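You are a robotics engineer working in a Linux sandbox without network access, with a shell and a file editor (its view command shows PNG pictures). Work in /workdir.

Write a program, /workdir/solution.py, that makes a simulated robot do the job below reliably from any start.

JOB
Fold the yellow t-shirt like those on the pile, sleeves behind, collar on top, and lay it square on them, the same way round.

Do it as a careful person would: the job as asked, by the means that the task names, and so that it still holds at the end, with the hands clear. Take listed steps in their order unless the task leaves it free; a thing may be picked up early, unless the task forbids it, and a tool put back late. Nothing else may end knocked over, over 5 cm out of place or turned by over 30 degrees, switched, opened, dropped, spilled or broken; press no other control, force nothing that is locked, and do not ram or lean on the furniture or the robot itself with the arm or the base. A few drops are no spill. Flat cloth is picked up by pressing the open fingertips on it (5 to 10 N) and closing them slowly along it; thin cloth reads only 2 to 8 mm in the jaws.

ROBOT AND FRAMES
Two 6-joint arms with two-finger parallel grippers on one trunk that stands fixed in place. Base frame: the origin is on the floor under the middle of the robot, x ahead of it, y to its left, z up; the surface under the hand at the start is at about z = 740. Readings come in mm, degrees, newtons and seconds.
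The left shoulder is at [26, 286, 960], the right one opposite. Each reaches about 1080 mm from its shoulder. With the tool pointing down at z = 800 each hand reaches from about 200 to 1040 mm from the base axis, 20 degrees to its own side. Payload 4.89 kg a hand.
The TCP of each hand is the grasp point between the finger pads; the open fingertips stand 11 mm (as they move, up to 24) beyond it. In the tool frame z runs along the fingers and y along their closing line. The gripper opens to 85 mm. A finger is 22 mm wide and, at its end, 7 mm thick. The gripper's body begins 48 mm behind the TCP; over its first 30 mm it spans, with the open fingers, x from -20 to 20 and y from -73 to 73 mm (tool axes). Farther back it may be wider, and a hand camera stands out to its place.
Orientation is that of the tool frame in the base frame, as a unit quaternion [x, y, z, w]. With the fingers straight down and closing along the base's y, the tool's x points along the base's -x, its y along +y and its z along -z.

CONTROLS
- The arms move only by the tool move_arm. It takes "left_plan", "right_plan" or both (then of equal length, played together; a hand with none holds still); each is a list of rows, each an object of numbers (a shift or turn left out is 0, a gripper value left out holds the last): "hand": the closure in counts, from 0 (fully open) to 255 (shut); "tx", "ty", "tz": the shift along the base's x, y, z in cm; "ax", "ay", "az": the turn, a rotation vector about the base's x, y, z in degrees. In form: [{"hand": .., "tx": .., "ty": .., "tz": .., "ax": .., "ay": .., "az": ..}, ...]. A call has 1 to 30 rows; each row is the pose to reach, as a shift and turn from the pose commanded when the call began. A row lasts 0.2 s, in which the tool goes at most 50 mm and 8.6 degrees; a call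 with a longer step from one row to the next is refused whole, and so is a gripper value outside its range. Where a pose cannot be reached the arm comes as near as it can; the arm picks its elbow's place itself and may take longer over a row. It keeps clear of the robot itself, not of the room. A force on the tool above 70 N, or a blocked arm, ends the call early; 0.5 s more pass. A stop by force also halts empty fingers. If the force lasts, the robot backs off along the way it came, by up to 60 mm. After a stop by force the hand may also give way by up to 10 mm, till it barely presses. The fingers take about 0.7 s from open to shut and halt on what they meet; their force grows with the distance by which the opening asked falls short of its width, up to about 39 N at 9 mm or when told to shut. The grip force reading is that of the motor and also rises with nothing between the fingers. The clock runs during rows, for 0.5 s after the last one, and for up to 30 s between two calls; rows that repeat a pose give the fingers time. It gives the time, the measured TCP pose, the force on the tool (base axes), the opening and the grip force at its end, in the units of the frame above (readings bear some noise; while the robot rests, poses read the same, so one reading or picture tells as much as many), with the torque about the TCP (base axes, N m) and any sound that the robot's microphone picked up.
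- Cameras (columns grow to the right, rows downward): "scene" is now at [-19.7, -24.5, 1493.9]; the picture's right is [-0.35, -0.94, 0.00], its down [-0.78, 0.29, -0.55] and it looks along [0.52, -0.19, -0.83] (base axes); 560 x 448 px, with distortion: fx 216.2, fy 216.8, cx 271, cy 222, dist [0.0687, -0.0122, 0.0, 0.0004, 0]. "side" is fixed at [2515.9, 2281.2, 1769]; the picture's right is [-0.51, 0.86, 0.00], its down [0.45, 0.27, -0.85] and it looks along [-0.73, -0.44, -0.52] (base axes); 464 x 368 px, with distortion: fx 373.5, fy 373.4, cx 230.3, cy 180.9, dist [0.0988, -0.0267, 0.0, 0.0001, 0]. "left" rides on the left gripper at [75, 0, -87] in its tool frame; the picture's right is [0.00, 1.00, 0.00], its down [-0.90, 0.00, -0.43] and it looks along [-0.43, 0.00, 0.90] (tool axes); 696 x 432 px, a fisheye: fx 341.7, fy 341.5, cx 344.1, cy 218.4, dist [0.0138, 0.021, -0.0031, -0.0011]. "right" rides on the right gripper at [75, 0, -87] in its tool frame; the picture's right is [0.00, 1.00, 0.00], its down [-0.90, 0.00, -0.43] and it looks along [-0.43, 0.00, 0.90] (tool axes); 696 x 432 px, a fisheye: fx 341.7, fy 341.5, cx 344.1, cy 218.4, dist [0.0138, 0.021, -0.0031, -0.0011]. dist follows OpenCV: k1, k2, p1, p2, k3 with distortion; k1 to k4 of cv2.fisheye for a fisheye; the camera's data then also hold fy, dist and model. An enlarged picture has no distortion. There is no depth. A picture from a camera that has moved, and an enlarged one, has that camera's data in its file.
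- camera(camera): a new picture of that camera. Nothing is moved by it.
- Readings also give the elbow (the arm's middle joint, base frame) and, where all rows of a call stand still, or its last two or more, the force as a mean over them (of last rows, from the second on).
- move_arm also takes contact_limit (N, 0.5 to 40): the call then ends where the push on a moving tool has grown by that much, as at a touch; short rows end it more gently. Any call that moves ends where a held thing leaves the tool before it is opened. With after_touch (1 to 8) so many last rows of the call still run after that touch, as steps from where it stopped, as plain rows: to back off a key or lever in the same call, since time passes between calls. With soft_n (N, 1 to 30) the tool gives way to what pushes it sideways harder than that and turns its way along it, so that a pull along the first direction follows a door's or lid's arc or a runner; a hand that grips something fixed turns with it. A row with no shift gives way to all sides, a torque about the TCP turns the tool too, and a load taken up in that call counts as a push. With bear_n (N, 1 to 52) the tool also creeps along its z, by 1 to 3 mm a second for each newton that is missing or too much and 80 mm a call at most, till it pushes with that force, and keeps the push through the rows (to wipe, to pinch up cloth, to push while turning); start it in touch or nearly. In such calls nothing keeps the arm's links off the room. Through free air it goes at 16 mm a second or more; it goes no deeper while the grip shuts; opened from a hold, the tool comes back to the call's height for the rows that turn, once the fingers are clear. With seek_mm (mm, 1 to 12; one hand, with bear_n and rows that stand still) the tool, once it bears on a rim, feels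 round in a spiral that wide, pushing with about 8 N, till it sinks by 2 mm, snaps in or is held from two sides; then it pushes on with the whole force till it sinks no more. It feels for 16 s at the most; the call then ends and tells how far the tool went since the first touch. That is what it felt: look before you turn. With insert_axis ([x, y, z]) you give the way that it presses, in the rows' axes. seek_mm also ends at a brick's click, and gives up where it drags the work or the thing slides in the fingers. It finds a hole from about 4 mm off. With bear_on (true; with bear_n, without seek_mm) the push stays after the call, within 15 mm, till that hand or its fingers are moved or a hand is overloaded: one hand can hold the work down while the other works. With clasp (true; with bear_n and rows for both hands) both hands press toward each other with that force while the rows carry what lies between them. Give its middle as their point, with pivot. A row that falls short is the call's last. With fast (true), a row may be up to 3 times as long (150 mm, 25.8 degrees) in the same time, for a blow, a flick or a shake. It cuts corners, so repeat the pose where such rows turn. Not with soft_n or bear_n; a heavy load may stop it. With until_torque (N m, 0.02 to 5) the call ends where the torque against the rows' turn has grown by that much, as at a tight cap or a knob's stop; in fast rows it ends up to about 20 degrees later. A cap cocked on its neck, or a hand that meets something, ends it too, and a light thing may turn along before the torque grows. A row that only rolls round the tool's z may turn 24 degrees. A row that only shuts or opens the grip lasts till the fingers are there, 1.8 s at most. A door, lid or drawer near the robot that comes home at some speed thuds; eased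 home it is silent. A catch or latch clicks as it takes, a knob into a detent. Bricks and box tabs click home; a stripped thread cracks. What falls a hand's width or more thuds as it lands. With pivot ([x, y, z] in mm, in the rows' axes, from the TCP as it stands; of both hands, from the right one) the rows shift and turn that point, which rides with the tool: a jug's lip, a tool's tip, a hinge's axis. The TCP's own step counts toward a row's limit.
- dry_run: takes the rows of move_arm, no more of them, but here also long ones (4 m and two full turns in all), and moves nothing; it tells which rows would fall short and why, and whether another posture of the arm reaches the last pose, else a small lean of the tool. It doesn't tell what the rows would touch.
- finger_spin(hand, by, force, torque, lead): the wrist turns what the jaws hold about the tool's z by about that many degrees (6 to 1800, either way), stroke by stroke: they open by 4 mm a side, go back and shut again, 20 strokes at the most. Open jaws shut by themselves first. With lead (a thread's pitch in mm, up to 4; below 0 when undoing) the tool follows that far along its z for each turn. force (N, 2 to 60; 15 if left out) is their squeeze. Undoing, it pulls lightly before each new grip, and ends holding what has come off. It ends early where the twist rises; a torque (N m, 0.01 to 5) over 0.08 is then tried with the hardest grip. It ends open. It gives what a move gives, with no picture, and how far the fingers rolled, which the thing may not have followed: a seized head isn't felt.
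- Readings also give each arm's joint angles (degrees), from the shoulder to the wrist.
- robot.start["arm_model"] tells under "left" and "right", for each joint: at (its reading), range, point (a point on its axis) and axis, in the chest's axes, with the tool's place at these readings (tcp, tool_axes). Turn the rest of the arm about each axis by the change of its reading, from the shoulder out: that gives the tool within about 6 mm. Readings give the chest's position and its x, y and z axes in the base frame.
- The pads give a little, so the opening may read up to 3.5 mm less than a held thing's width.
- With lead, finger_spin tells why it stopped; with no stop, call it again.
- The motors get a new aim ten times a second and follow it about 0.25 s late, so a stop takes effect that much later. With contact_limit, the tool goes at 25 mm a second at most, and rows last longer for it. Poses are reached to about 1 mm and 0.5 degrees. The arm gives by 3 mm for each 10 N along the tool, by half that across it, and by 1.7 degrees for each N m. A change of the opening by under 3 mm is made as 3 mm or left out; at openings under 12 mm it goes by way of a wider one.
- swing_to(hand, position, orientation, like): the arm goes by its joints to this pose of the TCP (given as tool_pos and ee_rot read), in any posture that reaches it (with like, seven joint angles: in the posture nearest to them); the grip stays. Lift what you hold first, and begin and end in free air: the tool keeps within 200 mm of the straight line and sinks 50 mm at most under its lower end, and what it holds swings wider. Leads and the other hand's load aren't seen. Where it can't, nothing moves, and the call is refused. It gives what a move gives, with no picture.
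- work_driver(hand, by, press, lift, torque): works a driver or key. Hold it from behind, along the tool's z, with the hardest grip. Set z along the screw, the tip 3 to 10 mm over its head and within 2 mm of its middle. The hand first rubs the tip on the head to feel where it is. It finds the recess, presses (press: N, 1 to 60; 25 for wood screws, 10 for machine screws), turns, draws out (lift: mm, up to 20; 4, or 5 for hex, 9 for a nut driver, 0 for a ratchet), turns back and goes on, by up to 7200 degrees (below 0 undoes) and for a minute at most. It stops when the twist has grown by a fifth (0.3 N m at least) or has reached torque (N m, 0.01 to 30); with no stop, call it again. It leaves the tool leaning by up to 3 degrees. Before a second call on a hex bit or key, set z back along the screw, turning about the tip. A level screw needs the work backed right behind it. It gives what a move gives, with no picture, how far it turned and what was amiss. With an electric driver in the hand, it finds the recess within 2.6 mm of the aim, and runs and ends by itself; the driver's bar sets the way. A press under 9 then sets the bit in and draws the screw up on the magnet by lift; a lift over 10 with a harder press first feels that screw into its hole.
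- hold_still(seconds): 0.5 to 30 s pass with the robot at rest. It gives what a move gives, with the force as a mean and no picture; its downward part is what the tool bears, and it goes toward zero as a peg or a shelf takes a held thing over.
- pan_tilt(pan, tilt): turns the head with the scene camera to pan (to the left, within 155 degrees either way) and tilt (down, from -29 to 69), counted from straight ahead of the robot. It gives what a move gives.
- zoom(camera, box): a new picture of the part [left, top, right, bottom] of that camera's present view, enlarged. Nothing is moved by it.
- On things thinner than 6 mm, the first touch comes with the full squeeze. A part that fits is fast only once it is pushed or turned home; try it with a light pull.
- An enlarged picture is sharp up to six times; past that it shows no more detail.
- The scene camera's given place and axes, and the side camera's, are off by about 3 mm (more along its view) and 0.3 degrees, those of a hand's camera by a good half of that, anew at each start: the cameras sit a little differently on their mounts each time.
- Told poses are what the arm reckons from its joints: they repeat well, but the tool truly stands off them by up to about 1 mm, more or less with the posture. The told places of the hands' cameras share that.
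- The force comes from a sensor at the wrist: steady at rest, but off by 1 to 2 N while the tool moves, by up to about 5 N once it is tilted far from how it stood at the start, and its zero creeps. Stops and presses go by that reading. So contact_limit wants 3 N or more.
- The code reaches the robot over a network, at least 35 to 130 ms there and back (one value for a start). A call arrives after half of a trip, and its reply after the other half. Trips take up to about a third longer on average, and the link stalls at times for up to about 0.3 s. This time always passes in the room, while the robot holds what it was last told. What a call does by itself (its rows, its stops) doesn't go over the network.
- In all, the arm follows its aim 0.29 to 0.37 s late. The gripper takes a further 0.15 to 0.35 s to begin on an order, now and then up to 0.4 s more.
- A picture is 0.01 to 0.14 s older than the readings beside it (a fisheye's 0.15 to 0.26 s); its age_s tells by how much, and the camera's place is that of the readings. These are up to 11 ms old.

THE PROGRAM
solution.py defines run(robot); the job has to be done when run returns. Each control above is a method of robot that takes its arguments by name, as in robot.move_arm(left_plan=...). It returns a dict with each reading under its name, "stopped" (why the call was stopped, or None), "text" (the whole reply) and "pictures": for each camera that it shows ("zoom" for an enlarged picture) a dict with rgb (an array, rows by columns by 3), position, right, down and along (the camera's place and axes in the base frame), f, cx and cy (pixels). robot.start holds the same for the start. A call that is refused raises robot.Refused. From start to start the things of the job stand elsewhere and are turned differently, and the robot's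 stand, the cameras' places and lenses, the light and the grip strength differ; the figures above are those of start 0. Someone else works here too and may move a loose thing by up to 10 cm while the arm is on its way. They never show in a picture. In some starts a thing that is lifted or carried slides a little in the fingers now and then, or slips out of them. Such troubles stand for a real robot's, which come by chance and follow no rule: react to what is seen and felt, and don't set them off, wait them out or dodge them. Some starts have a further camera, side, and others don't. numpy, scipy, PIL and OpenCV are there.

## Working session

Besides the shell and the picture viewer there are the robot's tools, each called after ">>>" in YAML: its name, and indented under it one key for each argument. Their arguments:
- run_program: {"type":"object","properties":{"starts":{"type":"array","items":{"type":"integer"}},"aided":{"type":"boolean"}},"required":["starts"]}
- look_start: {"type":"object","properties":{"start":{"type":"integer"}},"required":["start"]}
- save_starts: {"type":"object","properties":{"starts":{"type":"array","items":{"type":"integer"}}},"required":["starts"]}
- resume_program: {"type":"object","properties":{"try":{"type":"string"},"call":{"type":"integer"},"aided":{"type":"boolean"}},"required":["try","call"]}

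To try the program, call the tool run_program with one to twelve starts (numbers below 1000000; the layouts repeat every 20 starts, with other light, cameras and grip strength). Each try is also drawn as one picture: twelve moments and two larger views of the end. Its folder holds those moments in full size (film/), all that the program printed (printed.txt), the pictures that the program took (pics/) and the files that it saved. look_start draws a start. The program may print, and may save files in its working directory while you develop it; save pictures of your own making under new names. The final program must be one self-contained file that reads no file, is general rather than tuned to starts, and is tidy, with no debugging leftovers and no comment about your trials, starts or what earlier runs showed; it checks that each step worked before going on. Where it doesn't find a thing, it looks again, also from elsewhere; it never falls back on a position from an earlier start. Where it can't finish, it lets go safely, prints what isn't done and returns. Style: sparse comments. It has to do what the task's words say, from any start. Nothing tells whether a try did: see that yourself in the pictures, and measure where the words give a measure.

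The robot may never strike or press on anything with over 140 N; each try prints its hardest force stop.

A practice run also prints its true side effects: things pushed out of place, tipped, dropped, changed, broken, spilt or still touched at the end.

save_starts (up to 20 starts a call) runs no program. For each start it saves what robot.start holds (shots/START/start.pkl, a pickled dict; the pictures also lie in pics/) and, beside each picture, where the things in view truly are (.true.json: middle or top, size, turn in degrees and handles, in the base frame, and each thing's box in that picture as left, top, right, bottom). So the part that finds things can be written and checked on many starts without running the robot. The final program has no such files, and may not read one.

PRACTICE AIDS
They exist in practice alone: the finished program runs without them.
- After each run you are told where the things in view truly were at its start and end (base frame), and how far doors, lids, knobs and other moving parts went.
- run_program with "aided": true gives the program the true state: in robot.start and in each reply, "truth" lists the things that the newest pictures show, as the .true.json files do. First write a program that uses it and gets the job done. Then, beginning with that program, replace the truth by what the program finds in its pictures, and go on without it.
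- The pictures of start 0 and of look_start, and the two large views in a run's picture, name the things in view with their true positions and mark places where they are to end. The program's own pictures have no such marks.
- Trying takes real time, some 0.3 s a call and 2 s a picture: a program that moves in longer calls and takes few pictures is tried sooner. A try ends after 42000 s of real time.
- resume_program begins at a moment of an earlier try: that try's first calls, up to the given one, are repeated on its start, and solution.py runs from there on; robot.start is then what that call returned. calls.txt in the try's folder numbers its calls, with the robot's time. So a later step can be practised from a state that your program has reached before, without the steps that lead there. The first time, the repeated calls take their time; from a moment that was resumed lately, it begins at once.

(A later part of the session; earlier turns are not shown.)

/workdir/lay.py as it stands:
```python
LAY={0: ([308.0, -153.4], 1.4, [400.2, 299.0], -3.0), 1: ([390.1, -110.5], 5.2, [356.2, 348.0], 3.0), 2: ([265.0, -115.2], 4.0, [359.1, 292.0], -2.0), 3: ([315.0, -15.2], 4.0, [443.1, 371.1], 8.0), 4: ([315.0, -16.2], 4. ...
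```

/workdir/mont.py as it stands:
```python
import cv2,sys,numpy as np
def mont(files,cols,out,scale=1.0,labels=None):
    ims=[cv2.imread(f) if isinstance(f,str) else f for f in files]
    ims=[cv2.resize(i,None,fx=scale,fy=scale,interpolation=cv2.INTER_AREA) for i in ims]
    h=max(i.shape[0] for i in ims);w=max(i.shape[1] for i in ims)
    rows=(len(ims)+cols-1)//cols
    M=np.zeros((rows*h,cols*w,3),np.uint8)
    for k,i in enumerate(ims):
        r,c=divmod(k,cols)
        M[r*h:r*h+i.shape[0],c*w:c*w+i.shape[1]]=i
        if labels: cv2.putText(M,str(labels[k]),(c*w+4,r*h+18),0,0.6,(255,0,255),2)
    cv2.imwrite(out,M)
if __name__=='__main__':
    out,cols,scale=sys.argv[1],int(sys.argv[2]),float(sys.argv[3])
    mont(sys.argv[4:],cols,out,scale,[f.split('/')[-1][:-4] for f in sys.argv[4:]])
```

View /workdir/v/b.png

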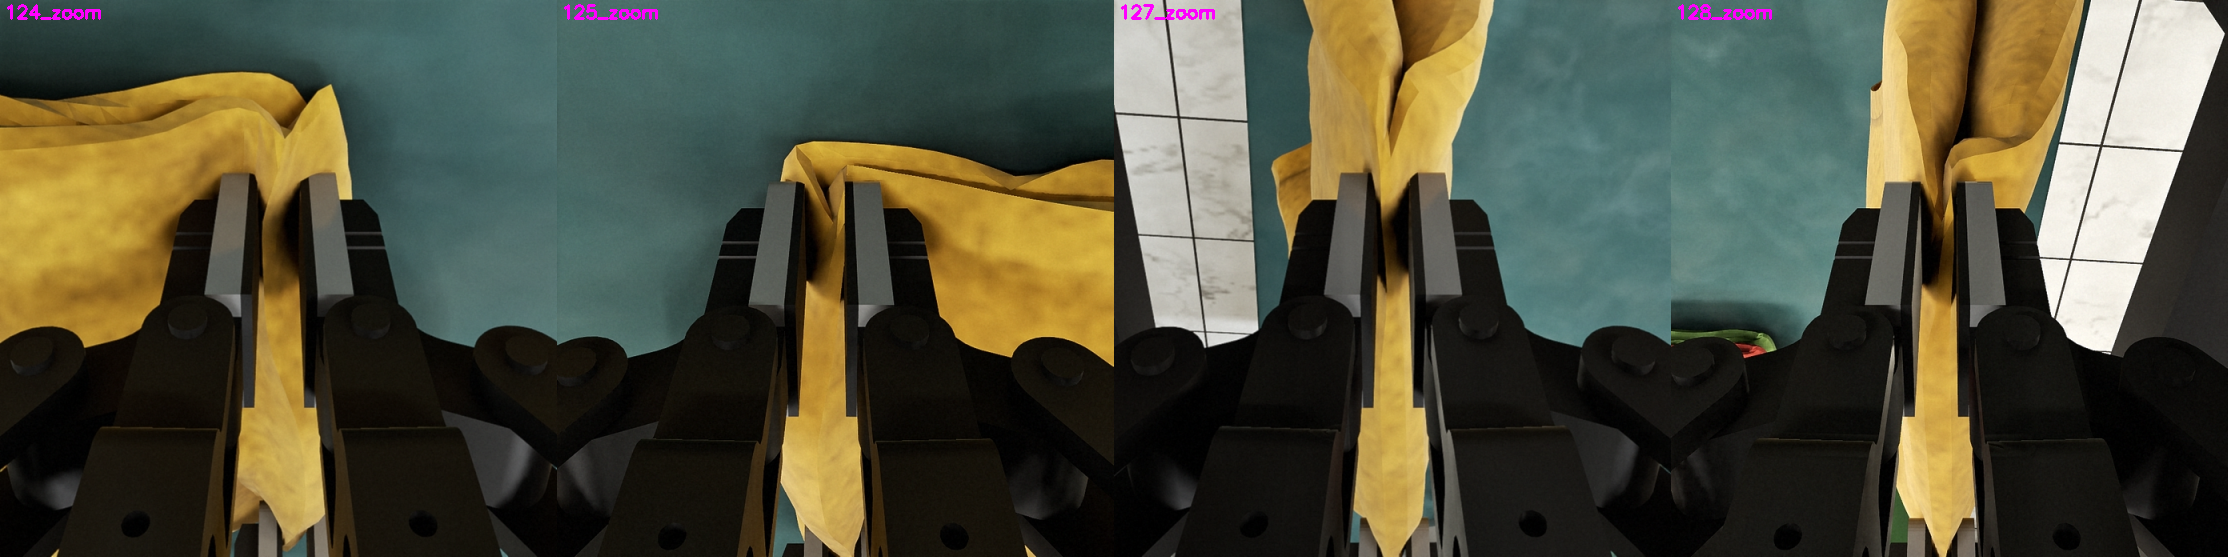

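```bash
cd /workdir && cmp final.py solution.py && wc -l final.py && cat final.py
```

```text
915 final.py
"""Folds a t-shirt that lies back up and lays it, collar up, on the pile beside it.

Both sides are folded in, then the hem is folded up to the collar. The packet is taken
by the corners of that fold, laid down toward the robot, which turns it over, and patted flat.
"""
import cv2
import numpy as np
from scipy.spatial import cKDTree
from scipy.spatial.transform import Rotation as Rot

HANDS = ("left", "right")
SIDE = {"left": 1, "right": -1}
TABLE = 740.0
FIELD = ((120, -700), (1050, 750))
TIP = 24.0  # fingertips beyond the TCP, jaws nearly shut
Z = np.array([0.0, 0.0, 1.0])
DOWN = Rot.from_quat([0, 1, 0, 0])
VIEWS = ((0, 330), (0, 560), (25, 560), (-25, 560))  # head pan, parked hands' distance aside

CUFF_PLACE = 0.56  # along the cuff, from its outer corner
CUFF_LEAN = 53
CUFF_YAW = 10
CUFF_PULL = 14
CUFF_HEIGHT = 17
STROKE_HEIGHTS = 18, 25
SIDE_SLACK = 0.65
SIDE_INSET = 4
CROSS_INSET = 2
CORNER_INSET, CORNER_BITE = 22, 32
TOW_HEIGHT, TOW_SLACK = 85, 22
FIRM_GRIP = 10
TAIL_DRAG = -10
PATS = ((45, 0), (10, 0), (-25, 0), (-60, 0), (30, 38), (30, -38), (-60, -35), (-60, 35))  # from the packet's middle


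class Trouble(Exception):
    """The job can't go on."""


class Missed(Trouble):
    """The step may be tried again after a new look."""


class Unclear(Missed):
    """A picture doesn't show what was looked for."""


class Stopped(Trouble):
    """A move ended early."""


class Short(Stopped):
    """An arm couldn't follow its path."""


# ---------------------------------------------------------------- geometry

def unit(v):
    return np.asarray(v, float) / np.linalg.norm(v)


def turn(axis, degrees):
    return Rot.from_rotvec(unit(axis) * degrees, degrees=True)


def upright(closing, like):
    """Fingers down, closing along `closing`, the tool's y on the side of `like`."""
    y = unit(closing) * np.sign(np.dot(closing, like))
    return Rot.from_matrix(np.column_stack([np.cross(y, -Z), y, -Z]))


def pose(tip, rot, width):
    return np.asarray(tip, float) - rot.apply([0, 0, TIP]), rot, width


class Frame:
    """Axes on the table: u at `angle` from the base's x, v to the left of it."""

    def __init__(self, origin, angle):
        self.origin = np.array([origin[0], origin[1], TABLE])
        self.angle = (angle + 180) % 360 - 180
        self.u = turn(Z, angle).apply([1, 0, 0])
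        self.v = np.cross(Z, self.u)

    def at(self, u, v, height=0.0):
        return self.origin + u * self.u + v * self.v + height * Z

    def moved(self, u, v, angle=0.0):
        return Frame(self.at(u, v), self.angle + angle)

    def local(self, points):
        return (np.asarray(points)[..., :2] - self.origin[:2]) @ np.array([self.u[:2], self.v[:2]]).T

    def world(self, uv):
        return self.origin[:2] + np.asarray(uv) @ np.array([self.u[:2], self.v[:2]])


# ---------------------------------------------------------------- pictures

def project(pic, points):
    d = np.asarray(points, float) - pic["position"]
    x, y, z = d @ pic["right"], d @ pic["down"], d @ pic["along"]
    k = pic.get("dist")
    if pic.get("model") == "fisheye":
        r = np.hypot(x, y) + 1e-9
        t = np.arctan2(r, z)
        g = t * (1 + k[0] * t**2 + k[1] * t**4 + k[2] * t**6 + k[3] * t**8) / r
        a, b, seen = x * g, y * g, t < 1.05
    else:
        a, b = x / np.maximum(z, 1), y / np.maximum(z, 1)
        r2 = a * a + b * b
        seen = (z > 1) & (r2 < 3.2)
        if k is not None and len(k) == 5:
            g = 1 + k[0] * r2 + k[1] * r2**2 + k[4] * r2**3
            a, b = (a * g + 2 * k[2] * a * b + k[3] * (r2 + 2 * a * a),
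                    b * g + 2 * k[3] * a * b + k[2] * (r2 + 2 * b * b))
    return (np.where(seen, pic["cx"] + pic["f"] * a, -1e4),
            np.where(seen, pic["cy"] + pic.get("fy", pic["f"]) * b, -1e4))


def sample(pic, points):
    col, row = project(pic, points)
    smooth = cv2.GaussianBlur(np.ascontiguousarray(pic["rgb"]), (0, 0), 0.7)
    return cv2.remap(smooth, col.astype(np.float32), row.astype(np.float32), cv2.INTER_LINEAR)


def coloured(rgb, colour):
    r, g, b = cv2.split(rgb.astype(np.float32))
    hue = (g - b) / np.maximum(r - b, 1)
    if colour == "yellow":
        return (r > 45) & (b < 0.62 * r) & (hue > 0.42) & (g < 1.06 * r)
    return (r > 45) & (b < 0.68 * r) & (hue < 0.35) & (g < 0.68 * r)


class Plan:
    """A picture redrawn as seen from above on the level z, at 1 mm a pixel."""

    def __init__(self, pic, z, low, high):
        self.low = np.floor(low[:2])
        x, y = np.meshgrid(np.arange(self.low[0], high[0]), np.arange(self.low[1], high[1]))
        self.rgb = sample(pic, np.stack([x, y, np.full_like(x, z)], -1))

    def cells(self, points):
        cell = np.rint(points[..., :2] - self.low).astype(int)
        return cell[..., 1], cell[..., 0]

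    def outline(self, colour):
        mask = cv2.morphologyEx(coloured(self.rgb, colour).astype(np.uint8), cv2.MORPH_OPEN, np.ones((3, 3)))
        mask = cv2.morphologyEx(mask, cv2.MORPH_CLOSE, np.ones((5, 5)))
        found = cv2.findContours(mask, cv2.RETR_EXTERNAL, cv2.CHAIN_APPROX_NONE)[0]
        best = max(found, key=cv2.contourArea, default=None)
        if best is None or cv2.contourArea(best) < 12000:
            raise Unclear(f"no {colour} shirt in view")
        return best[:, 0] + self.low

    def strays(self, colour, outline, margin):
        """The area by which the cloth that lay within the outline now goes more than `margin` beyond it."""
        known = np.zeros(self.rgb.shape[:2], np.uint8)
        corners = [np.rint(outline - self.low).astype(np.int32)]
        cv2.fillPoly(known, corners, 1)
        cv2.polylines(known, corners, True, 1, 2 * margin)
        known = known > 0
        cloth = coloured(self.rgb, colour) & (self.rgb[..., 0] > 110)
        if not np.any(cloth & known):
            return 0
        paleness = self.rgb[..., 2] / (self.rgb[..., 0] + 1.0)
        cloth &= paleness < np.median(paleness[cloth & known]) + 0.13
        parts = cv2.connectedComponents(cv2.morphologyEx(cloth.astype(np.uint8), cv2.MORPH_OPEN, np.ones((7, 7))))[1]
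        return int(np.sum(np.isin(parts, parts[known & (parts > 0)]) & ~known))


# ---------------------------------------------------------------- shapes

def centroid(outline):
    m = cv2.moments(outline.astype(np.float32))
    return np.array([m["m10"], m["m01"]]) / m["m00"]


def fit_line(along, across):
    """across = slope * along + offset, with stray points left out."""
    if len(along) < 30:
        raise Unclear("an edge is too short")
    keep = np.ones(len(along), bool)
    for _ in range(4):
        line = np.polyfit(along[keep], across[keep], 1)
        miss = np.abs(across - np.polyval(line, along))
        keep = miss < max(1.5, 2.5 * np.median(miss))
    return line


def register(model, outline, frame):
    """Moves `frame` so that its points `model` lie on the outline; also gives the share that fits."""
    tree = cKDTree(outline)
    for reach in np.geomspace(80, 5, 40):
        dist, near = tree.query(frame.world(model))
        use = dist <= max(reach, np.percentile(dist, 40))
        a, b = model[use], outline[near[use]]
        h = (a - a.mean(0)).T @ (b - b.mean(0))
        angle = np.degrees(np.arctan2(h[0, 1] - h[1, 0], h[0, 0] + h[1, 1]))
        frame = Frame(b.mean(0) - Frame((0, 0), angle).world(a.mean(0)), angle)
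    return frame, np.mean(tree.query(frame.world(model))[0] < 6)


class Shirt:
    """The shirt lying open: u runs from the collar's tips to the hem."""

    def __init__(self, outline):
        middle, tree = centroid(outline), cKDTree(outline)

        def lopsided(angle):
            f = Frame(middle, angle)
            return np.mean(tree.query(f.world(f.local(outline[::4]) * [1, -1]))[0])

        angle = min(np.arange(-90, 90, 2.0), key=lopsided)
        angle = min(angle + np.arange(-2, 2, 0.1), key=lopsided)
        if lopsided(angle) > 4:
            raise Unclear("the shirt doesn't show whole and flat")
        uv = Frame(middle, angle).local(outline)
        if uv[np.argmax(np.abs(uv[:, 1])), 0] > 0:
            angle, uv = angle + 180, -uv
        self.frame = Frame(middle, angle).moved(uv[:, 0].min(), 0)
        self.outline = outline
        self.edge = uv = self.frame.local(outline)
        u, v = uv[:, 0], np.abs(uv[:, 1])
        self.length = np.percentile(u, 90)
        self.half = np.median(v[(u > 0.6 * self.length) & (u < 0.9 * self.length)])
        corners = []
        for side in (1, -1):
            sleeve = uv[side * uv[:, 1] > self.half + 15] * [1, side]
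            if len(sleeve) < 20:
                raise Unclear("the sleeves aren't spread out")
            corners.append([sleeve[np.argmax(sleeve @ [-0.25, 1])], sleeve[np.argmax(sleeve @ [1, 0.25])]])
        self.cuff = np.mean(corners, 0)


class Packet:
    """Folded cloth: u runs along its middle, from its straight end to the collar."""

    def __init__(self, outline, angle=None):
        middle, (a, b), slant = cv2.minAreaRect(outline.astype(np.float32))
        if angle is None:
            angle = slant if a > b else slant + 90
            if Frame(middle, angle).local(centroid(outline))[0] > 0:
                angle += 180
        f = Frame(middle, angle)
        for _ in range(3):
            u, v = f.local(outline).T
            mid = (u > u.min() + 0.12 * np.ptp(u)) & (u < u.min() + 0.83 * np.ptp(u))
            left, right = (fit_line(u[k], v[k]) for k in (mid & (v > v.mean()), mid & (v < v.mean())))
            slope, offset = (left + right) / 2
            start = np.median(u[(np.abs(v - offset) < 55) & (u < u.mean())])
            f = f.moved(start, offset + slope * start, np.degrees(np.arctan(slope)))
        self.frame, self.outline = f, outline
        self.length = f.local(outline)[:, 0].max()
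        self.width = np.polyval(left - right, self.length / 2)
        self.fill = cv2.contourArea(outline.astype(np.float32)) / (a * b)

    @property
    def middle(self):
        return self.frame.at(self.length / 2, 0)


# ---------------------------------------------------------------- arms

def counts(width):
    return int(round(np.clip(255 * (1 - width / 85), 0, 255)))


class Arms:
    """Plays paths of (TCP position, orientation, opening) and keeps the last readings."""

    def __init__(self, robot):
        self.robot = robot
        self.state = robot.start
        self.settled = False

    def note(self, reply):
        if "left_tool_pos" in reply:
            self.state = reply
        return reply

    def pos(self, hand):
        return np.array(self.state[hand + "_tool_pos"], float)

    def rot(self, hand):
        return Rot.from_quat(self.state[hand + "_ee_rot"])

    def holding(self):
        return [h for h in HANDS if 0.8 < self.state[h + "_grip_width"] < 20]

    def plans(self, paths):
        plans = {}
        for hand, path in paths.items():
            plans[hand + "_plan"] = rows = []
            for p, r, width in path:
                step = np.r_[(p - self.pos(hand)) / 10, (r * self.rot(hand).inv()).as_rotvec(degrees=True)]
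                rows.append(dict(zip(("tx", "ty", "tz", "ax", "ay", "az"), step.round(3).tolist())))
                if width is not None:
                    rows[-1]["hand"] = counts(width)
        return plans

    def divide(self, paths, step):
        at = {h: (self.pos(h), self.rot(h)) for h in paths}
        fine = {h: [] for h in paths}
        for goals in zip(*paths.values()):
            goal = dict(zip(paths, goals))
            shift = {h: goal[h][0] - at[h][0] for h in paths}
            spin = {h: (goal[h][1] * at[h][1].inv()).as_rotvec(degrees=True) for h in paths}
            n = int(np.ceil(max(max(np.linalg.norm(shift[h]) / step, np.linalg.norm(spin[h]) / 8.2, 1)
                                for h in paths)))
            for h in paths:
                fine[h] += [(at[h][0] + shift[h] * t, Rot.from_rotvec(spin[h] * t, degrees=True) * at[h][1],
                             goal[h][2]) for t in np.arange(1, n + 1) / n]
            at = goal
        return fine

    def reaches(self, paths):
        return "every row is in reach" in self.robot.dry_run(**self.plans(paths))["text"]

    def hand_for(self, path, hands):
        return next((h for h in hands if self.reaches({h: path})), None)

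    def play(self, paths, step=46):
        fine = self.divide(paths, step)
        for i in range(0, max(map(len, fine.values())), 30):
            part = {h: path[i:i + 30] for h, path in fine.items()}
            reply = self.note(self.robot.move_arm(**self.plans(part)))
            self.settled = False
            if reply["stopped"]:
                raise Stopped(reply["stopped"])
            short = max(np.linalg.norm(self.pos(h) - path[-1][0]) for h, path in part.items())
            if short > 15:
                raise Short(f"a move ended {short:.0f} mm short")

    def row_reached(self, paths):
        return min(int(np.argmin([np.linalg.norm(p[0] - self.pos(h)) for p in path])) for h, path in paths.items())

    def travel(self, paths):
        """Goes through free air; where the arms would meet, one goes before the other."""
        if len(paths) > 1 and not self.reaches(paths):
            first = next((h for h in paths if self.reaches({h: paths[h]})), None)
            if first:
                self.play({first: paths[first]})
                paths = {h: path for h, path in paths.items() if h != first}
        self.play(paths)

    def settle(self):
        """Pictures are older than their readings, so the arms must have been at rest for a while."""
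        if not self.settled:
            self.note(self.robot.hold_still(seconds=0.5))
            self.settled = True

    def haul(self, paths, step=46):
        """Plays paths with cloth in the jaws. Gives the row at which a hand lost it, else None."""
        before = self.holding()
        try:
            self.play(paths, step)
        except Stopped:
            if self.holding() == before:
                raise
        return None if self.holding() == before else self.row_reached(paths)

    def haul_on(self, paths, step=46):
        """The same, but goes on to the end with whatever is still held."""
        while (row := self.haul(paths, step)) is not None:
            paths = {h: path[row:] for h, path in paths.items()}

    def bear(self, rows, force=7):
        self.note(self.robot.move_arm(**{h + "_plan": r for h, r in rows.items()}, bear_n=force))

    def park(self, aside=VIEWS[0][1]):
        places = {h: np.array([600.0, SIDE[h] * aside, 1010.0]) for h in HANDS}
        if paths := {h: [(p, DOWN, None)] for h, p in places.items() if np.linalg.norm(self.pos(h) - p) > 5}:
            self.travel(paths)


# ---------------------------------------------------------------- eyes

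class Eyes:
    def __init__(self, robot, arms):
        self.robot, self.arms = robot, arms
        self.pan = self.close = None
        self.head_error = np.zeros(3)

< truncated lines 387-614 >
... the side still open, if any."""
        edge = self.shirt.edge
        model = edge[(np.abs(edge[:, 1]) < 60) | (open_side * edge[:, 1] > 0)][::3]

        def read(outline):
            u, v = self.frame.local(outline).T
            collar = v[u < u.min() + 25]
            guesses = self.frame, self.frame.moved(u.min(), (collar.min() + collar.max()) / 2)
            frame, share = max((register(model, outline, f) for f in guesses), key=lambda fit: fit[1])
            if share < 0.45:
                raise Unclear("the shirt has lost its shape")
            self.frame = frame
            return outline

        return self.eyes.find("yellow", 3 if open_side else 5, read)

    def find_packet(self, height):
        def read(outline):
            packet = Packet(outline, self.frame.angle + 180)
            if packet.fill < 0.7:
                raise Unclear("the folded shirt has lost its shape")
            return packet

        packet = self.eyes.find("yellow", height, read)
        self.frame = packet.frame.moved(packet.length, 0, 180)
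        return packet

    # handling cloth

    def pinch(self, grips, outline):
        arms = self.arms
        arms.travel({h: [g.above(100), g.above(58)] for h, g in grips.items()})
        if Plan(self.eyes.head(), TABLE + 5, *FIELD).strays("yellow", outline, 14) > 1200:
            raise Missed("the shirt has been moved")
        for _ in range(3):
            for h, g in grips.items():
                g.edge += self.eyes.edge_offset(h, g) * g.normal
            arms.play({h: [g.above(z) for z in (35, 12, 2)] for h, g in grips.items()})
            arms.bear({h: [{"tz": 0.0}] * 3 for h in grips})
            arms.bear({h: g.closing_rows() for h, g in grips.items()})
            grips = {h: g for h, g in grips.items() if h not in arms.holding()}
            if not grips:
                return
            for g in grips.values():
                g.bite += 4
            arms.play({h: [(arms.pos(h) + 15 * Z, g.rot, None), g.above(58), g.above(58)] for h, g in grips.items()})
        raise Missed("the fingers didn't catch the cloth")

    def firm_up(self):
        """Squeezes again where a grip reads weak, while the cloth still lies on the table."""
        arms = self.arms
        for width in (4, 7, 4):
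            if weak := [h for h in HANDS if arms.state[h + "_gripper_force"] < FIRM_GRIP]:
                arms.bear({h: [{"hand": counts(w)} for w in (width, 0, 0)] for h in weak})
        if len(arms.holding()) < 2:
            raise Missed("the fingers didn't keep the cloth")

    def in_reach(self, paths, away):
        """Whether the paths can be followed, with room to spare for letting go at their end."""
        return self.arms.reaches({h: p + way_out(*p[-1][:2], 1.5 * away)[-3::2] for h, p in paths.items()})

    def carry(self, options, away, undo_rows=0):
        """Follows the first paths that are in reach, or from where they end short the next, and lets go."""
        row = 0
        for paths in options:
            rest = {h: p[row:] for h, p in paths.items()}
            if self.in_reach(rest, away):
                try:
                    self.haul_or_undo(rest, undo_rows - row)
                except Short:
                    row = self.arms.row_reached(paths)
                else:
                    return self.release(paths, away)
        raise Trouble("a move with the cloth is out of the arms' reach")

    def release(self, hands, away):
        arms = self.arms
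        back, up = ({h: way_out(arms.pos(h), arms.rot(h), d) for h in hands} for d in (away, 0 * away))
        arms.play(back if arms.reaches(back) else up)

    def haul_or_undo(self, paths, rows):
        """Where a hand loses the cloth within the first `rows` rows, the other lays it back."""
        row = self.arms.haul(paths)
        if row is None:
            return
        if row < rows:
            self.arms.haul_on({h: p[row::-1] for h, p in paths.items()})
            raise Missed("the cloth slipped from the fingers")
        self.arms.haul_on({h: p[row:] for h, p in paths.items()})

    # the sides

    def side_grips(self, f, side):
        shirt = self.shirt
        hem_hand, cuff_hand = HANDS[::side]
        cuff = shirt.cuff[1] - shirt.cuff[0]
        u, v = shirt.cuff[0] + CUFF_PLACE * cuff
        normal = cuff[0] * side * f.v - cuff[1] * f.u
        return {hem_hand: Grip(f.at(shirt.length - 30, side * shirt.half), side * f.v, upright(f.v, f.v)),
                cuff_hand: Grip(f.at(u, side * v), normal, upright(normal, f.v))}

    def room_needed(self, side):
        """How far the shirt has to go toward the other side for both hands to get at this one."""
        for shift in range(0, 165, 15):
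            grips = self.side_grips(self.frame.moved(0, side * (12 - shift)), side)
            gap = min(np.linalg.norm(self.pile.outline - g.edge[:2], axis=1).min() for g in grips.values())
            if gap > 42 and self.arms.reaches({h: [g.above(100), g.above(0)] for h, g in grips.items()}):
                break
        return shift

    def fold_first_side(self):
        self.shirt = self.eyes.find("yellow", 3, Shirt)
        self.frame = self.shirt.frame
        if abs(self.frame.angle) > 50 or abs(self.pile.frame.angle) > 50:
            raise Trouble("the shirt or the pile lies the wrong way round for these arms")
        room = {side: self.room_needed(side) for side in (-1, 1)}
        side = -1 if room[-1] == 0 else 1
        tow = room[-side] + 10 if room[-side] else 0
        self.fold_side(side, self.shirt.outline, self.side_line, CUFF_HEIGHT, tow)
        return side

    def fold_second_side(self, side, first_line):
        outline = self.locate(side)
        line = self.side_line + np.clip((first_line - self.side_line) / 2, -5, 8)
        self.fold_side(side, outline, line, CUFF_HEIGHT + 4)

    def fold_side(self, side, outline, line, height, tow=0):
        """Folds the side and its sleeve in; before that it may tow the whole shirt by them."""
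        hem_hand, cuff_hand = HANDS[::side]
        out = side * self.frame.v
        grips = self.side_grips(self.frame, side)
        self.pinch(grips, outline)
        if tow:
            steps = ((-4, 25), (-TOW_SLACK, TOW_HEIGHT), (tow - TOW_SLACK, TOW_HEIGHT))
            self.arms.haul_on({h: [pose(g.held + out * s + Z * z, g.rot, 0) for s, z in steps]
                               for h, g in grips.items()}, 24)
            self.frame = self.frame.moved(0, side * tow)
            for g in grips.values():
                g.edge += out * tow
        line, begin = self.frame.at(0, side * line), 3 if tow else 0
        options = ({hem_hand: fold_path(grips[hem_hand], line, out, 14, SIDE_SLACK, 13, roll=-side * roll)[begin:],
                    cuff_hand: fold_path(grips[cuff_hand], line, out, 14, SIDE_SLACK, height, CUFF_PULL,
                                         CUFF_LEAN * share, side * CUFF_YAW)[begin:]}
                   for share in (1, 0.75, 0.5, 0) for roll in (0, 15, 30))
        self.carry(options, -out)

    def check_side(self, side, open_side):
        """Gives the place of the side's fold; a part that stayed outside is folded in first."""
        outline = self.locate(open_side)
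        f = self.frame
        u, v = (f.local(outline) * [1, side]).T
        if v.max() < self.side_line + 38:
            return np.median(v[(v > 0) & (u > 0.2 * u.max()) & (u < 0.9 * u.max())])
        place = np.clip(u[np.argmax(v)], 45, u.max() - 28)
        out = side * f.v
        grip = Grip(f.at(place, side * v[np.abs(u - place) < 3].max()), out, upright(f.v, f.v))
        hand = self.arms.hand_for([grip.above(100), grip.above(0)], HANDS[::side])
        if hand is None:
            raise Trouble("a part that sticks out is out of reach")
        self.pinch({hand: grip}, outline)
        line = f.at(0, side * self.side_line)
        options = ({hand: fold_path(grip, line, out, 12, SIDE_SLACK, CUFF_HEIGHT, lean=lean)} for lean in (30, 0))
        self.carry(options, -out)
        raise Missed("a part of the side stayed outside")

    def smooth_sleeve(self, side, height):
        """Where the folded sleeve shows deep shadows, strokes it toward the cuff's outer corner."""
        f, aside = self.frame, side * (self.side_line - 30)
        outer, inner = self.shirt.cuff[:, 0]
        u, v = np.meshgrid(outer + np.arange(46), side * np.arange(-28, 8))
        green = sample(self.eyes.close, f.at(u[..., None], v[..., None], height - 7))[..., 1]
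        dark, usual, bright = np.percentile(cv2.GaussianBlur(green, (0, 0), 1.5), [2, 50, 98])
        if bright - dark < 0.3 * usual:
            return
        start, end = f.at(inner - 50, aside, height), f.at(outer - 25, -aside, height)
        rot = upright(end - start, f.v)
        above = [pose(start + 100 * Z, rot, 0)]
        stroke = [pose(p, rot, 0) for p in (start, start, end, end + 100 * Z)]
        if hand := self.arms.hand_for(above + stroke, HANDS[::-side]):
            self.arms.play({hand: above})
            self.arms.play({hand: stroke}, 25)

    # the cross fold

    def corner_grips(self, packet, thick):
        f, spread = self.frame, self.side_line - CORNER_INSET
        return {h: Grip(f.at(packet.length, SIDE[h] * spread), f.u, corner_rot(f, h), CORNER_BITE, thick)
                for h in HANDS}

    def fold_across(self):
        strip = self.find_packet(5)
        if strip.length < self.pile.length + 50:
            return
        f = self.frame
        grips = self.corner_grips(strip, 5)
        self.pinch(grips, strip.outline)
        line = f.at(self.pile.length - CROSS_INSET, 0)
        options = ({h: fold_path(g, line, f.u, 20, 0.25, 20, 16, lean) for h, g in grips.items()}
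                   for lean in (40, 28, 16, 0))
        self.carry(options, -f.u, 14)
        if self.find_packet(9).length > self.pile.length + 50:
            raise Missed("the cross fold didn't stay")

    # onto the pile

    def both_hands(self, stations):
        """Paths that hold the packet's fold at each (frame, u, height, lean)."""
        spread = self.side_line - CORNER_INSET + 1
        return {h: [pose(f.at(u, SIDE[h] * spread, height), turn(f.v, -lean) * corner_rot(f, h), 0)
                    for f, u, height, lean in stations] for h in HANDS}

    def follow_pile(self, pic):
        """Takes up a move of the pile, as seen by the head while the hands are full."""
        pile = self.pile
        plan = Plan(pic, TABLE + self.pile_height - 8, pile.middle - 290, pile.middle + 290)
        if plan.strays("red", pile.outline, 18) < 900:
            return
        seen = plan.outline("red")
        model = pile.frame.local(pile.outline)
        guess = Frame(pile.frame.origin[:2] + centroid(seen) - centroid(pile.outline), pile.frame.angle)
        frame, share = register(model[::3], seen, guess)
        if share < 0.4:
            raise Unclear("the pile has been moved out of view")
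        pile.frame, pile.outline = frame, frame.world(model)

    def stack(self):
        self.measure_pile()
        packet = self.find_packet(9)
        f = self.frame
        self.pinch(self.corner_grips(packet, 7), packet.outline)
        self.firm_up()

        hang = packet.length - CORNER_BITE
        clear = hang + self.pile_height + 35
        lift = [(f, hang * (1 - 0.8 * t), hang * t + 25 * min(1, 3 * t), 0) for t in np.arange(1, 9) / 8]
        lift = self.both_hands([(f, hang, 12, 0), *lift, (f, 0.2 * hang, clear, 0)])
        self.haul_or_undo(lift, 10)
        try:
            self.arms.settle()
            pic = self.eyes.head()
            self.follow_pile(pic)
            skew = hanging_skew(pic, f.moved(0.2 * hang, 0), clear)
            end = self.pile.frame.moved((self.pile.length - packet.length) / 2 + CORNER_BITE - 1, 0, -0.5 * skew)
            over, ways_down = self.way_to_pile(end, hang, clear)
        except Trouble:
            self.arms.haul_on({h: p[::-1] for h, p in lift.items()})
            raise
        self.arms.haul_on(over, 30)
        self.carry(ways_down, -end.u)

    def way_to_pile(self, end, hang, clear):
        """Brings the packet over the pile's far edge, and from there down toward the robot."""
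        far, top = hang + TAIL_DRAG, self.pile_height
        for pitch in (55, 45, 35, 65, 25):
            over = self.both_hands([(end, far - 50, clear, pitch), (end, far, hang + top + 15, pitch)])
            ways_down = [self.both_hands([(end, far * (1 - t), top + hang * (1 - t) + 22 * t,
                                           pitch + (lean - pitch) * t) for t in np.linspace(0, 1, 15)])
                         for lean in range(30, -31, -10)]
            if self.arms.reaches(over) and any(self.in_reach({h: over[h] + down[h] for h in HANDS}, -end.u)
                                               for down in ways_down):
                return over, ways_down
        raise Trouble("the pile is out of the arms' reach")

    def packet_on_pile(self):
        middle = self.pile.middle
        plan = Plan(self.eyes.from_above(middle), TABLE + self.pile_height + 16, middle - 230, middle + 230)
        return Packet(plan.outline("yellow"), self.pile.frame.angle)

    def pat_flat(self):
        """Presses straight down, since a stroke would drag the top layer along."""
        packet = self.packet_on_pile()
        if np.linalg.norm(packet.middle - self.pile.middle) > 40:
            raise Trouble("the shirt lies off the pile")
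        f = packet.frame.moved(packet.length / 2, 0)
        rot = upright(f.v, f.v)
        for u, v in PATS:
            high, near, low = (pose(f.at(u, v, self.pile_height + z), rot, 40) for z in (60, 32, 16))
            self.arms.play({"left": [high, high, near, low]})
            self.arms.bear({"left": [{"tz": 0.0}] * 6}, 5)
            self.arms.play({"left": [near, high]})

    def check_result(self):
        pile, packet = self.pile, self.packet_on_pile()
        ours, theirs = pile.frame.local(packet.outline), pile.frame.local(pile.outline)
        gaps = np.r_[theirs.min(0) - ours.min(0), ours.max(0) - theirs.max(0)]
        twist = packet.frame.angle - pile.frame.angle
        print(f"The shirt measures {packet.length:.0f} x {packet.width:.0f} mm, the pile {pile.length:.0f} x "
              f"{pile.width:.0f} mm; edges within {np.abs(gaps).max():.0f} mm, turned by {twist:.0f} degrees.")
        if max(abs(packet.length - pile.length), abs(packet.width - pile.width)) > 25:
            raise Trouble("the shirt isn't the size of the others")
        if np.abs(gaps).max() > 25 or abs(twist) > 10:
            raise Trouble("the shirt lies off the pile's edges")


def run(robot):
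    job = Job(robot)
    try:
        job.work()
    except (Trouble, robot.Refused) as reason:
        print(f"Stopped: {reason}. Not done: {', '.join(job.to_do) or 'parking the hands'}.")
        try:
            job.let_go()
        except (Trouble, robot.Refused) as reason:
            print(f"The hands couldn't be cleared: {reason}.")
```

```bash
cd /workdir && ls; ls tries 2>/dev/null | tail -30; cat w2.py; cat m5.py; cat m12.py
```

```text
__pycache__
arm.py
core.py
dev.py
dry1.py
dry2.py
e1.py
e2.py
e3.py
e4.py
e5.py
fake.py
final.py
final_014.py
final_015.py
final_027.py
final_032.py
final_043.py
final_055.py
ids.py
job.py
job_007.py
job_009.py
lay.py
lib.py
m1.py
m10.py
m11.py
m12.py
m2.py
m3.py
m4.py
m5.py
m6.py
m7.py
m8.py
m9.py
mk2.py
mkdev.py
mkend.py
mkexp.py
mkfrom.py
mkinj.py
mklog.py
mkpeek.py
mkread.py
mksq.py
mock.py
mont.py
pics
probe.py
replay.py
runs
shots
show.py
sol_010.py
solution.py
start0
t1.py
t10.py
t11.py
t12.py
t13.py
t14.py
t2.py
t3.py
t4.py
t5.py
t6.py
t7.py
t8.py
t9.py
v
var.py
w1.py
w2.py
from m5 import *
def sq(im): return cv2.resize(im,(int(im.shape[1]*420/im.shape[0]),420),interpolation=cv2.INTER_CUBIC)
f=Frame(*LAY[15][2:]); Zs=[load(p) for p in pics('055',415,'zoom')]
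A=[]
for z in Zs[-4:]:
    o=Plan(z,746,*FIELD).outline('yellow'); pk=Packet(o,180+LAY[15][1]); g=pk.frame.moved(pk.length,0,180); print(pk.length,pk.width,pk.fill,g.angle)
    A.append(sq(ortho(z,g,749,-20,470,150)))
sc=load(pics('061',415,'scene')[-1]); A.append(sq(sc['rgb'][200:300,225:335,::-1]))
for p in pics('061',415,'left')[-2:]: A.append(sq(ortho(load(p),f,798,-30,260,150)))
cv2.imwrite('v/b.png',cv2.resize(np.hstack(A),None,fx=0.8,fy=0.8,interpolation=cv2.INTER_AREA))
"""final top view with the true pile box, and the head's views after each fold"""
import sys,glob,json
from final import *
from mont import mont
from lay import LAY
def load(p):
    d=json.load(open(p)); d={k:(np.array(v) if k in('position','right','down','along') else v) for k,v in d.items()}
    d['rgb']=cv2.imread(p[:-5]+'.png')[...,::-1].copy(); return d
def pics(run,s,cam): return [p for p in sorted(glob.glob(f'runs/{run}_start{s}/pics/*_{cam}.json')) if '/000_' not in p]
def ortho(pic,f,z,u0,u1,half):
    V,U=np.meshgrid(np.arange(half,-half,-1.),np.arange(u1,u0,-1.))
    return np.ascontiguousarray(sample(pic,f.at(U[...,None],V[...,None],z-740))[...,::-1])
if __name__=='__main__':
  run=sys.argv[1]; A=[];L=[]
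  for s in sys.argv[2].split(','):
    f=Frame(*LAY[int(s)%20][2:]); im=ortho(load(pics(run,s,'left')[-1]),f,798,-30,260,125)
    cv2.rectangle(im,(125-95,260-229),(125+94,260),(255,0,0),1); A.append(im);L.append(s)
  mont(A,6,'v/a.png',1,L)
"""cross-fold squareness in the strip's frame vs. final shape"""
from m5 import *
rows=[]
for run,ss in [a.split(':') for a in sys.argv[1:]]:
  for s in ss.split(','):
    Zs=[load(p) for p in pics(run,s,'zoom')]; ok=[]
    for z in Zs:
        try: o=Plan(z,746,*FIELD).outline('yellow'); ok.append((z,o,cv2.contourArea(o.astype('f4')),np.ptp(o,axis=0)))
        except Unclear: pass
    z,o,_,_=[x for x in ok if x[3][1]<330 and x[3][0]>400][-1]
    st=Packet(o,180+LAY[int(s)%20][1]); g=st.frame.moved(st.length,0,180)
    u,v=g.local(o).T
    k=(np.abs(v)<70)&(np.abs(v)>45)&(u>400); hem=np.polyfit(v[k],u[k],1)
    wd=[np.ptp(v[np.abs(u-x)<2]) for x in(50,130,230,330,420)]
    col0=[v[(u<25)&(v*sg>0)][np.argmin(u[(u<25)&(v*sg>0)])] for sg in(1,-1)]
    z,o,_,_=[x for x in ok if x[3][0]<300 and x[2]>30000][-1]
    o=Plan(z,756,*FIELD).outline('yellow'); u,v=g.local(o).T
    k=(np.abs(v)<65)&(u>150); fold=np.polyfit(v[k],u[k],1)
    mids=[(v[np.abs(u-x)<3].max()+v[np.abs(u-x)<3].min())/2 for x in(40,110,190)]
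    pf=Frame(*LAY[int(s)%20][2:]); im=ortho(load(pics(run,s,'left')[-1]),pf,798,-30,260,150); m=coloured(im[...,::-1],'yellow'); V=np.arange(150,-150,-1)
    m=cv2.morphologyEx(m.astype('u1'),cv2.MORPH_OPEN,np.ones((5,5))); c=max(cv2.findContours(m,0,1)[0],key=cv2.contourArea)[:,0]
    U,V=260-c[:,1],150-c[:,0]; k=(U>25)&(U<195)
    Lm,Rm=np.median(V[k&(V>0)]),np.median(V[k&(V<0)])
    tips=[V[(V-(Lm+Rm)/2)*sg>15][np.argmax(U[(V-(Lm+Rm)/2)*sg>15])] for sg in(1,-1)]
    print(s,'strip w',np.round(wd).astype(int),'hem slant %.1f'%np.degrees(hem[0]),'collar %d'%np.mean(col0),'| fold slant %.1f'%np.degrees(fold[0]),'mid',np.round(mids).astype(int),'| final box',np.ptp(V),'median',int(Lm-Rm),'out',int(V.max()-Lm),int(Rm-V.min()),'collar off %d'%(np.mean(tips)-(V.max()+V.min())/2))
```

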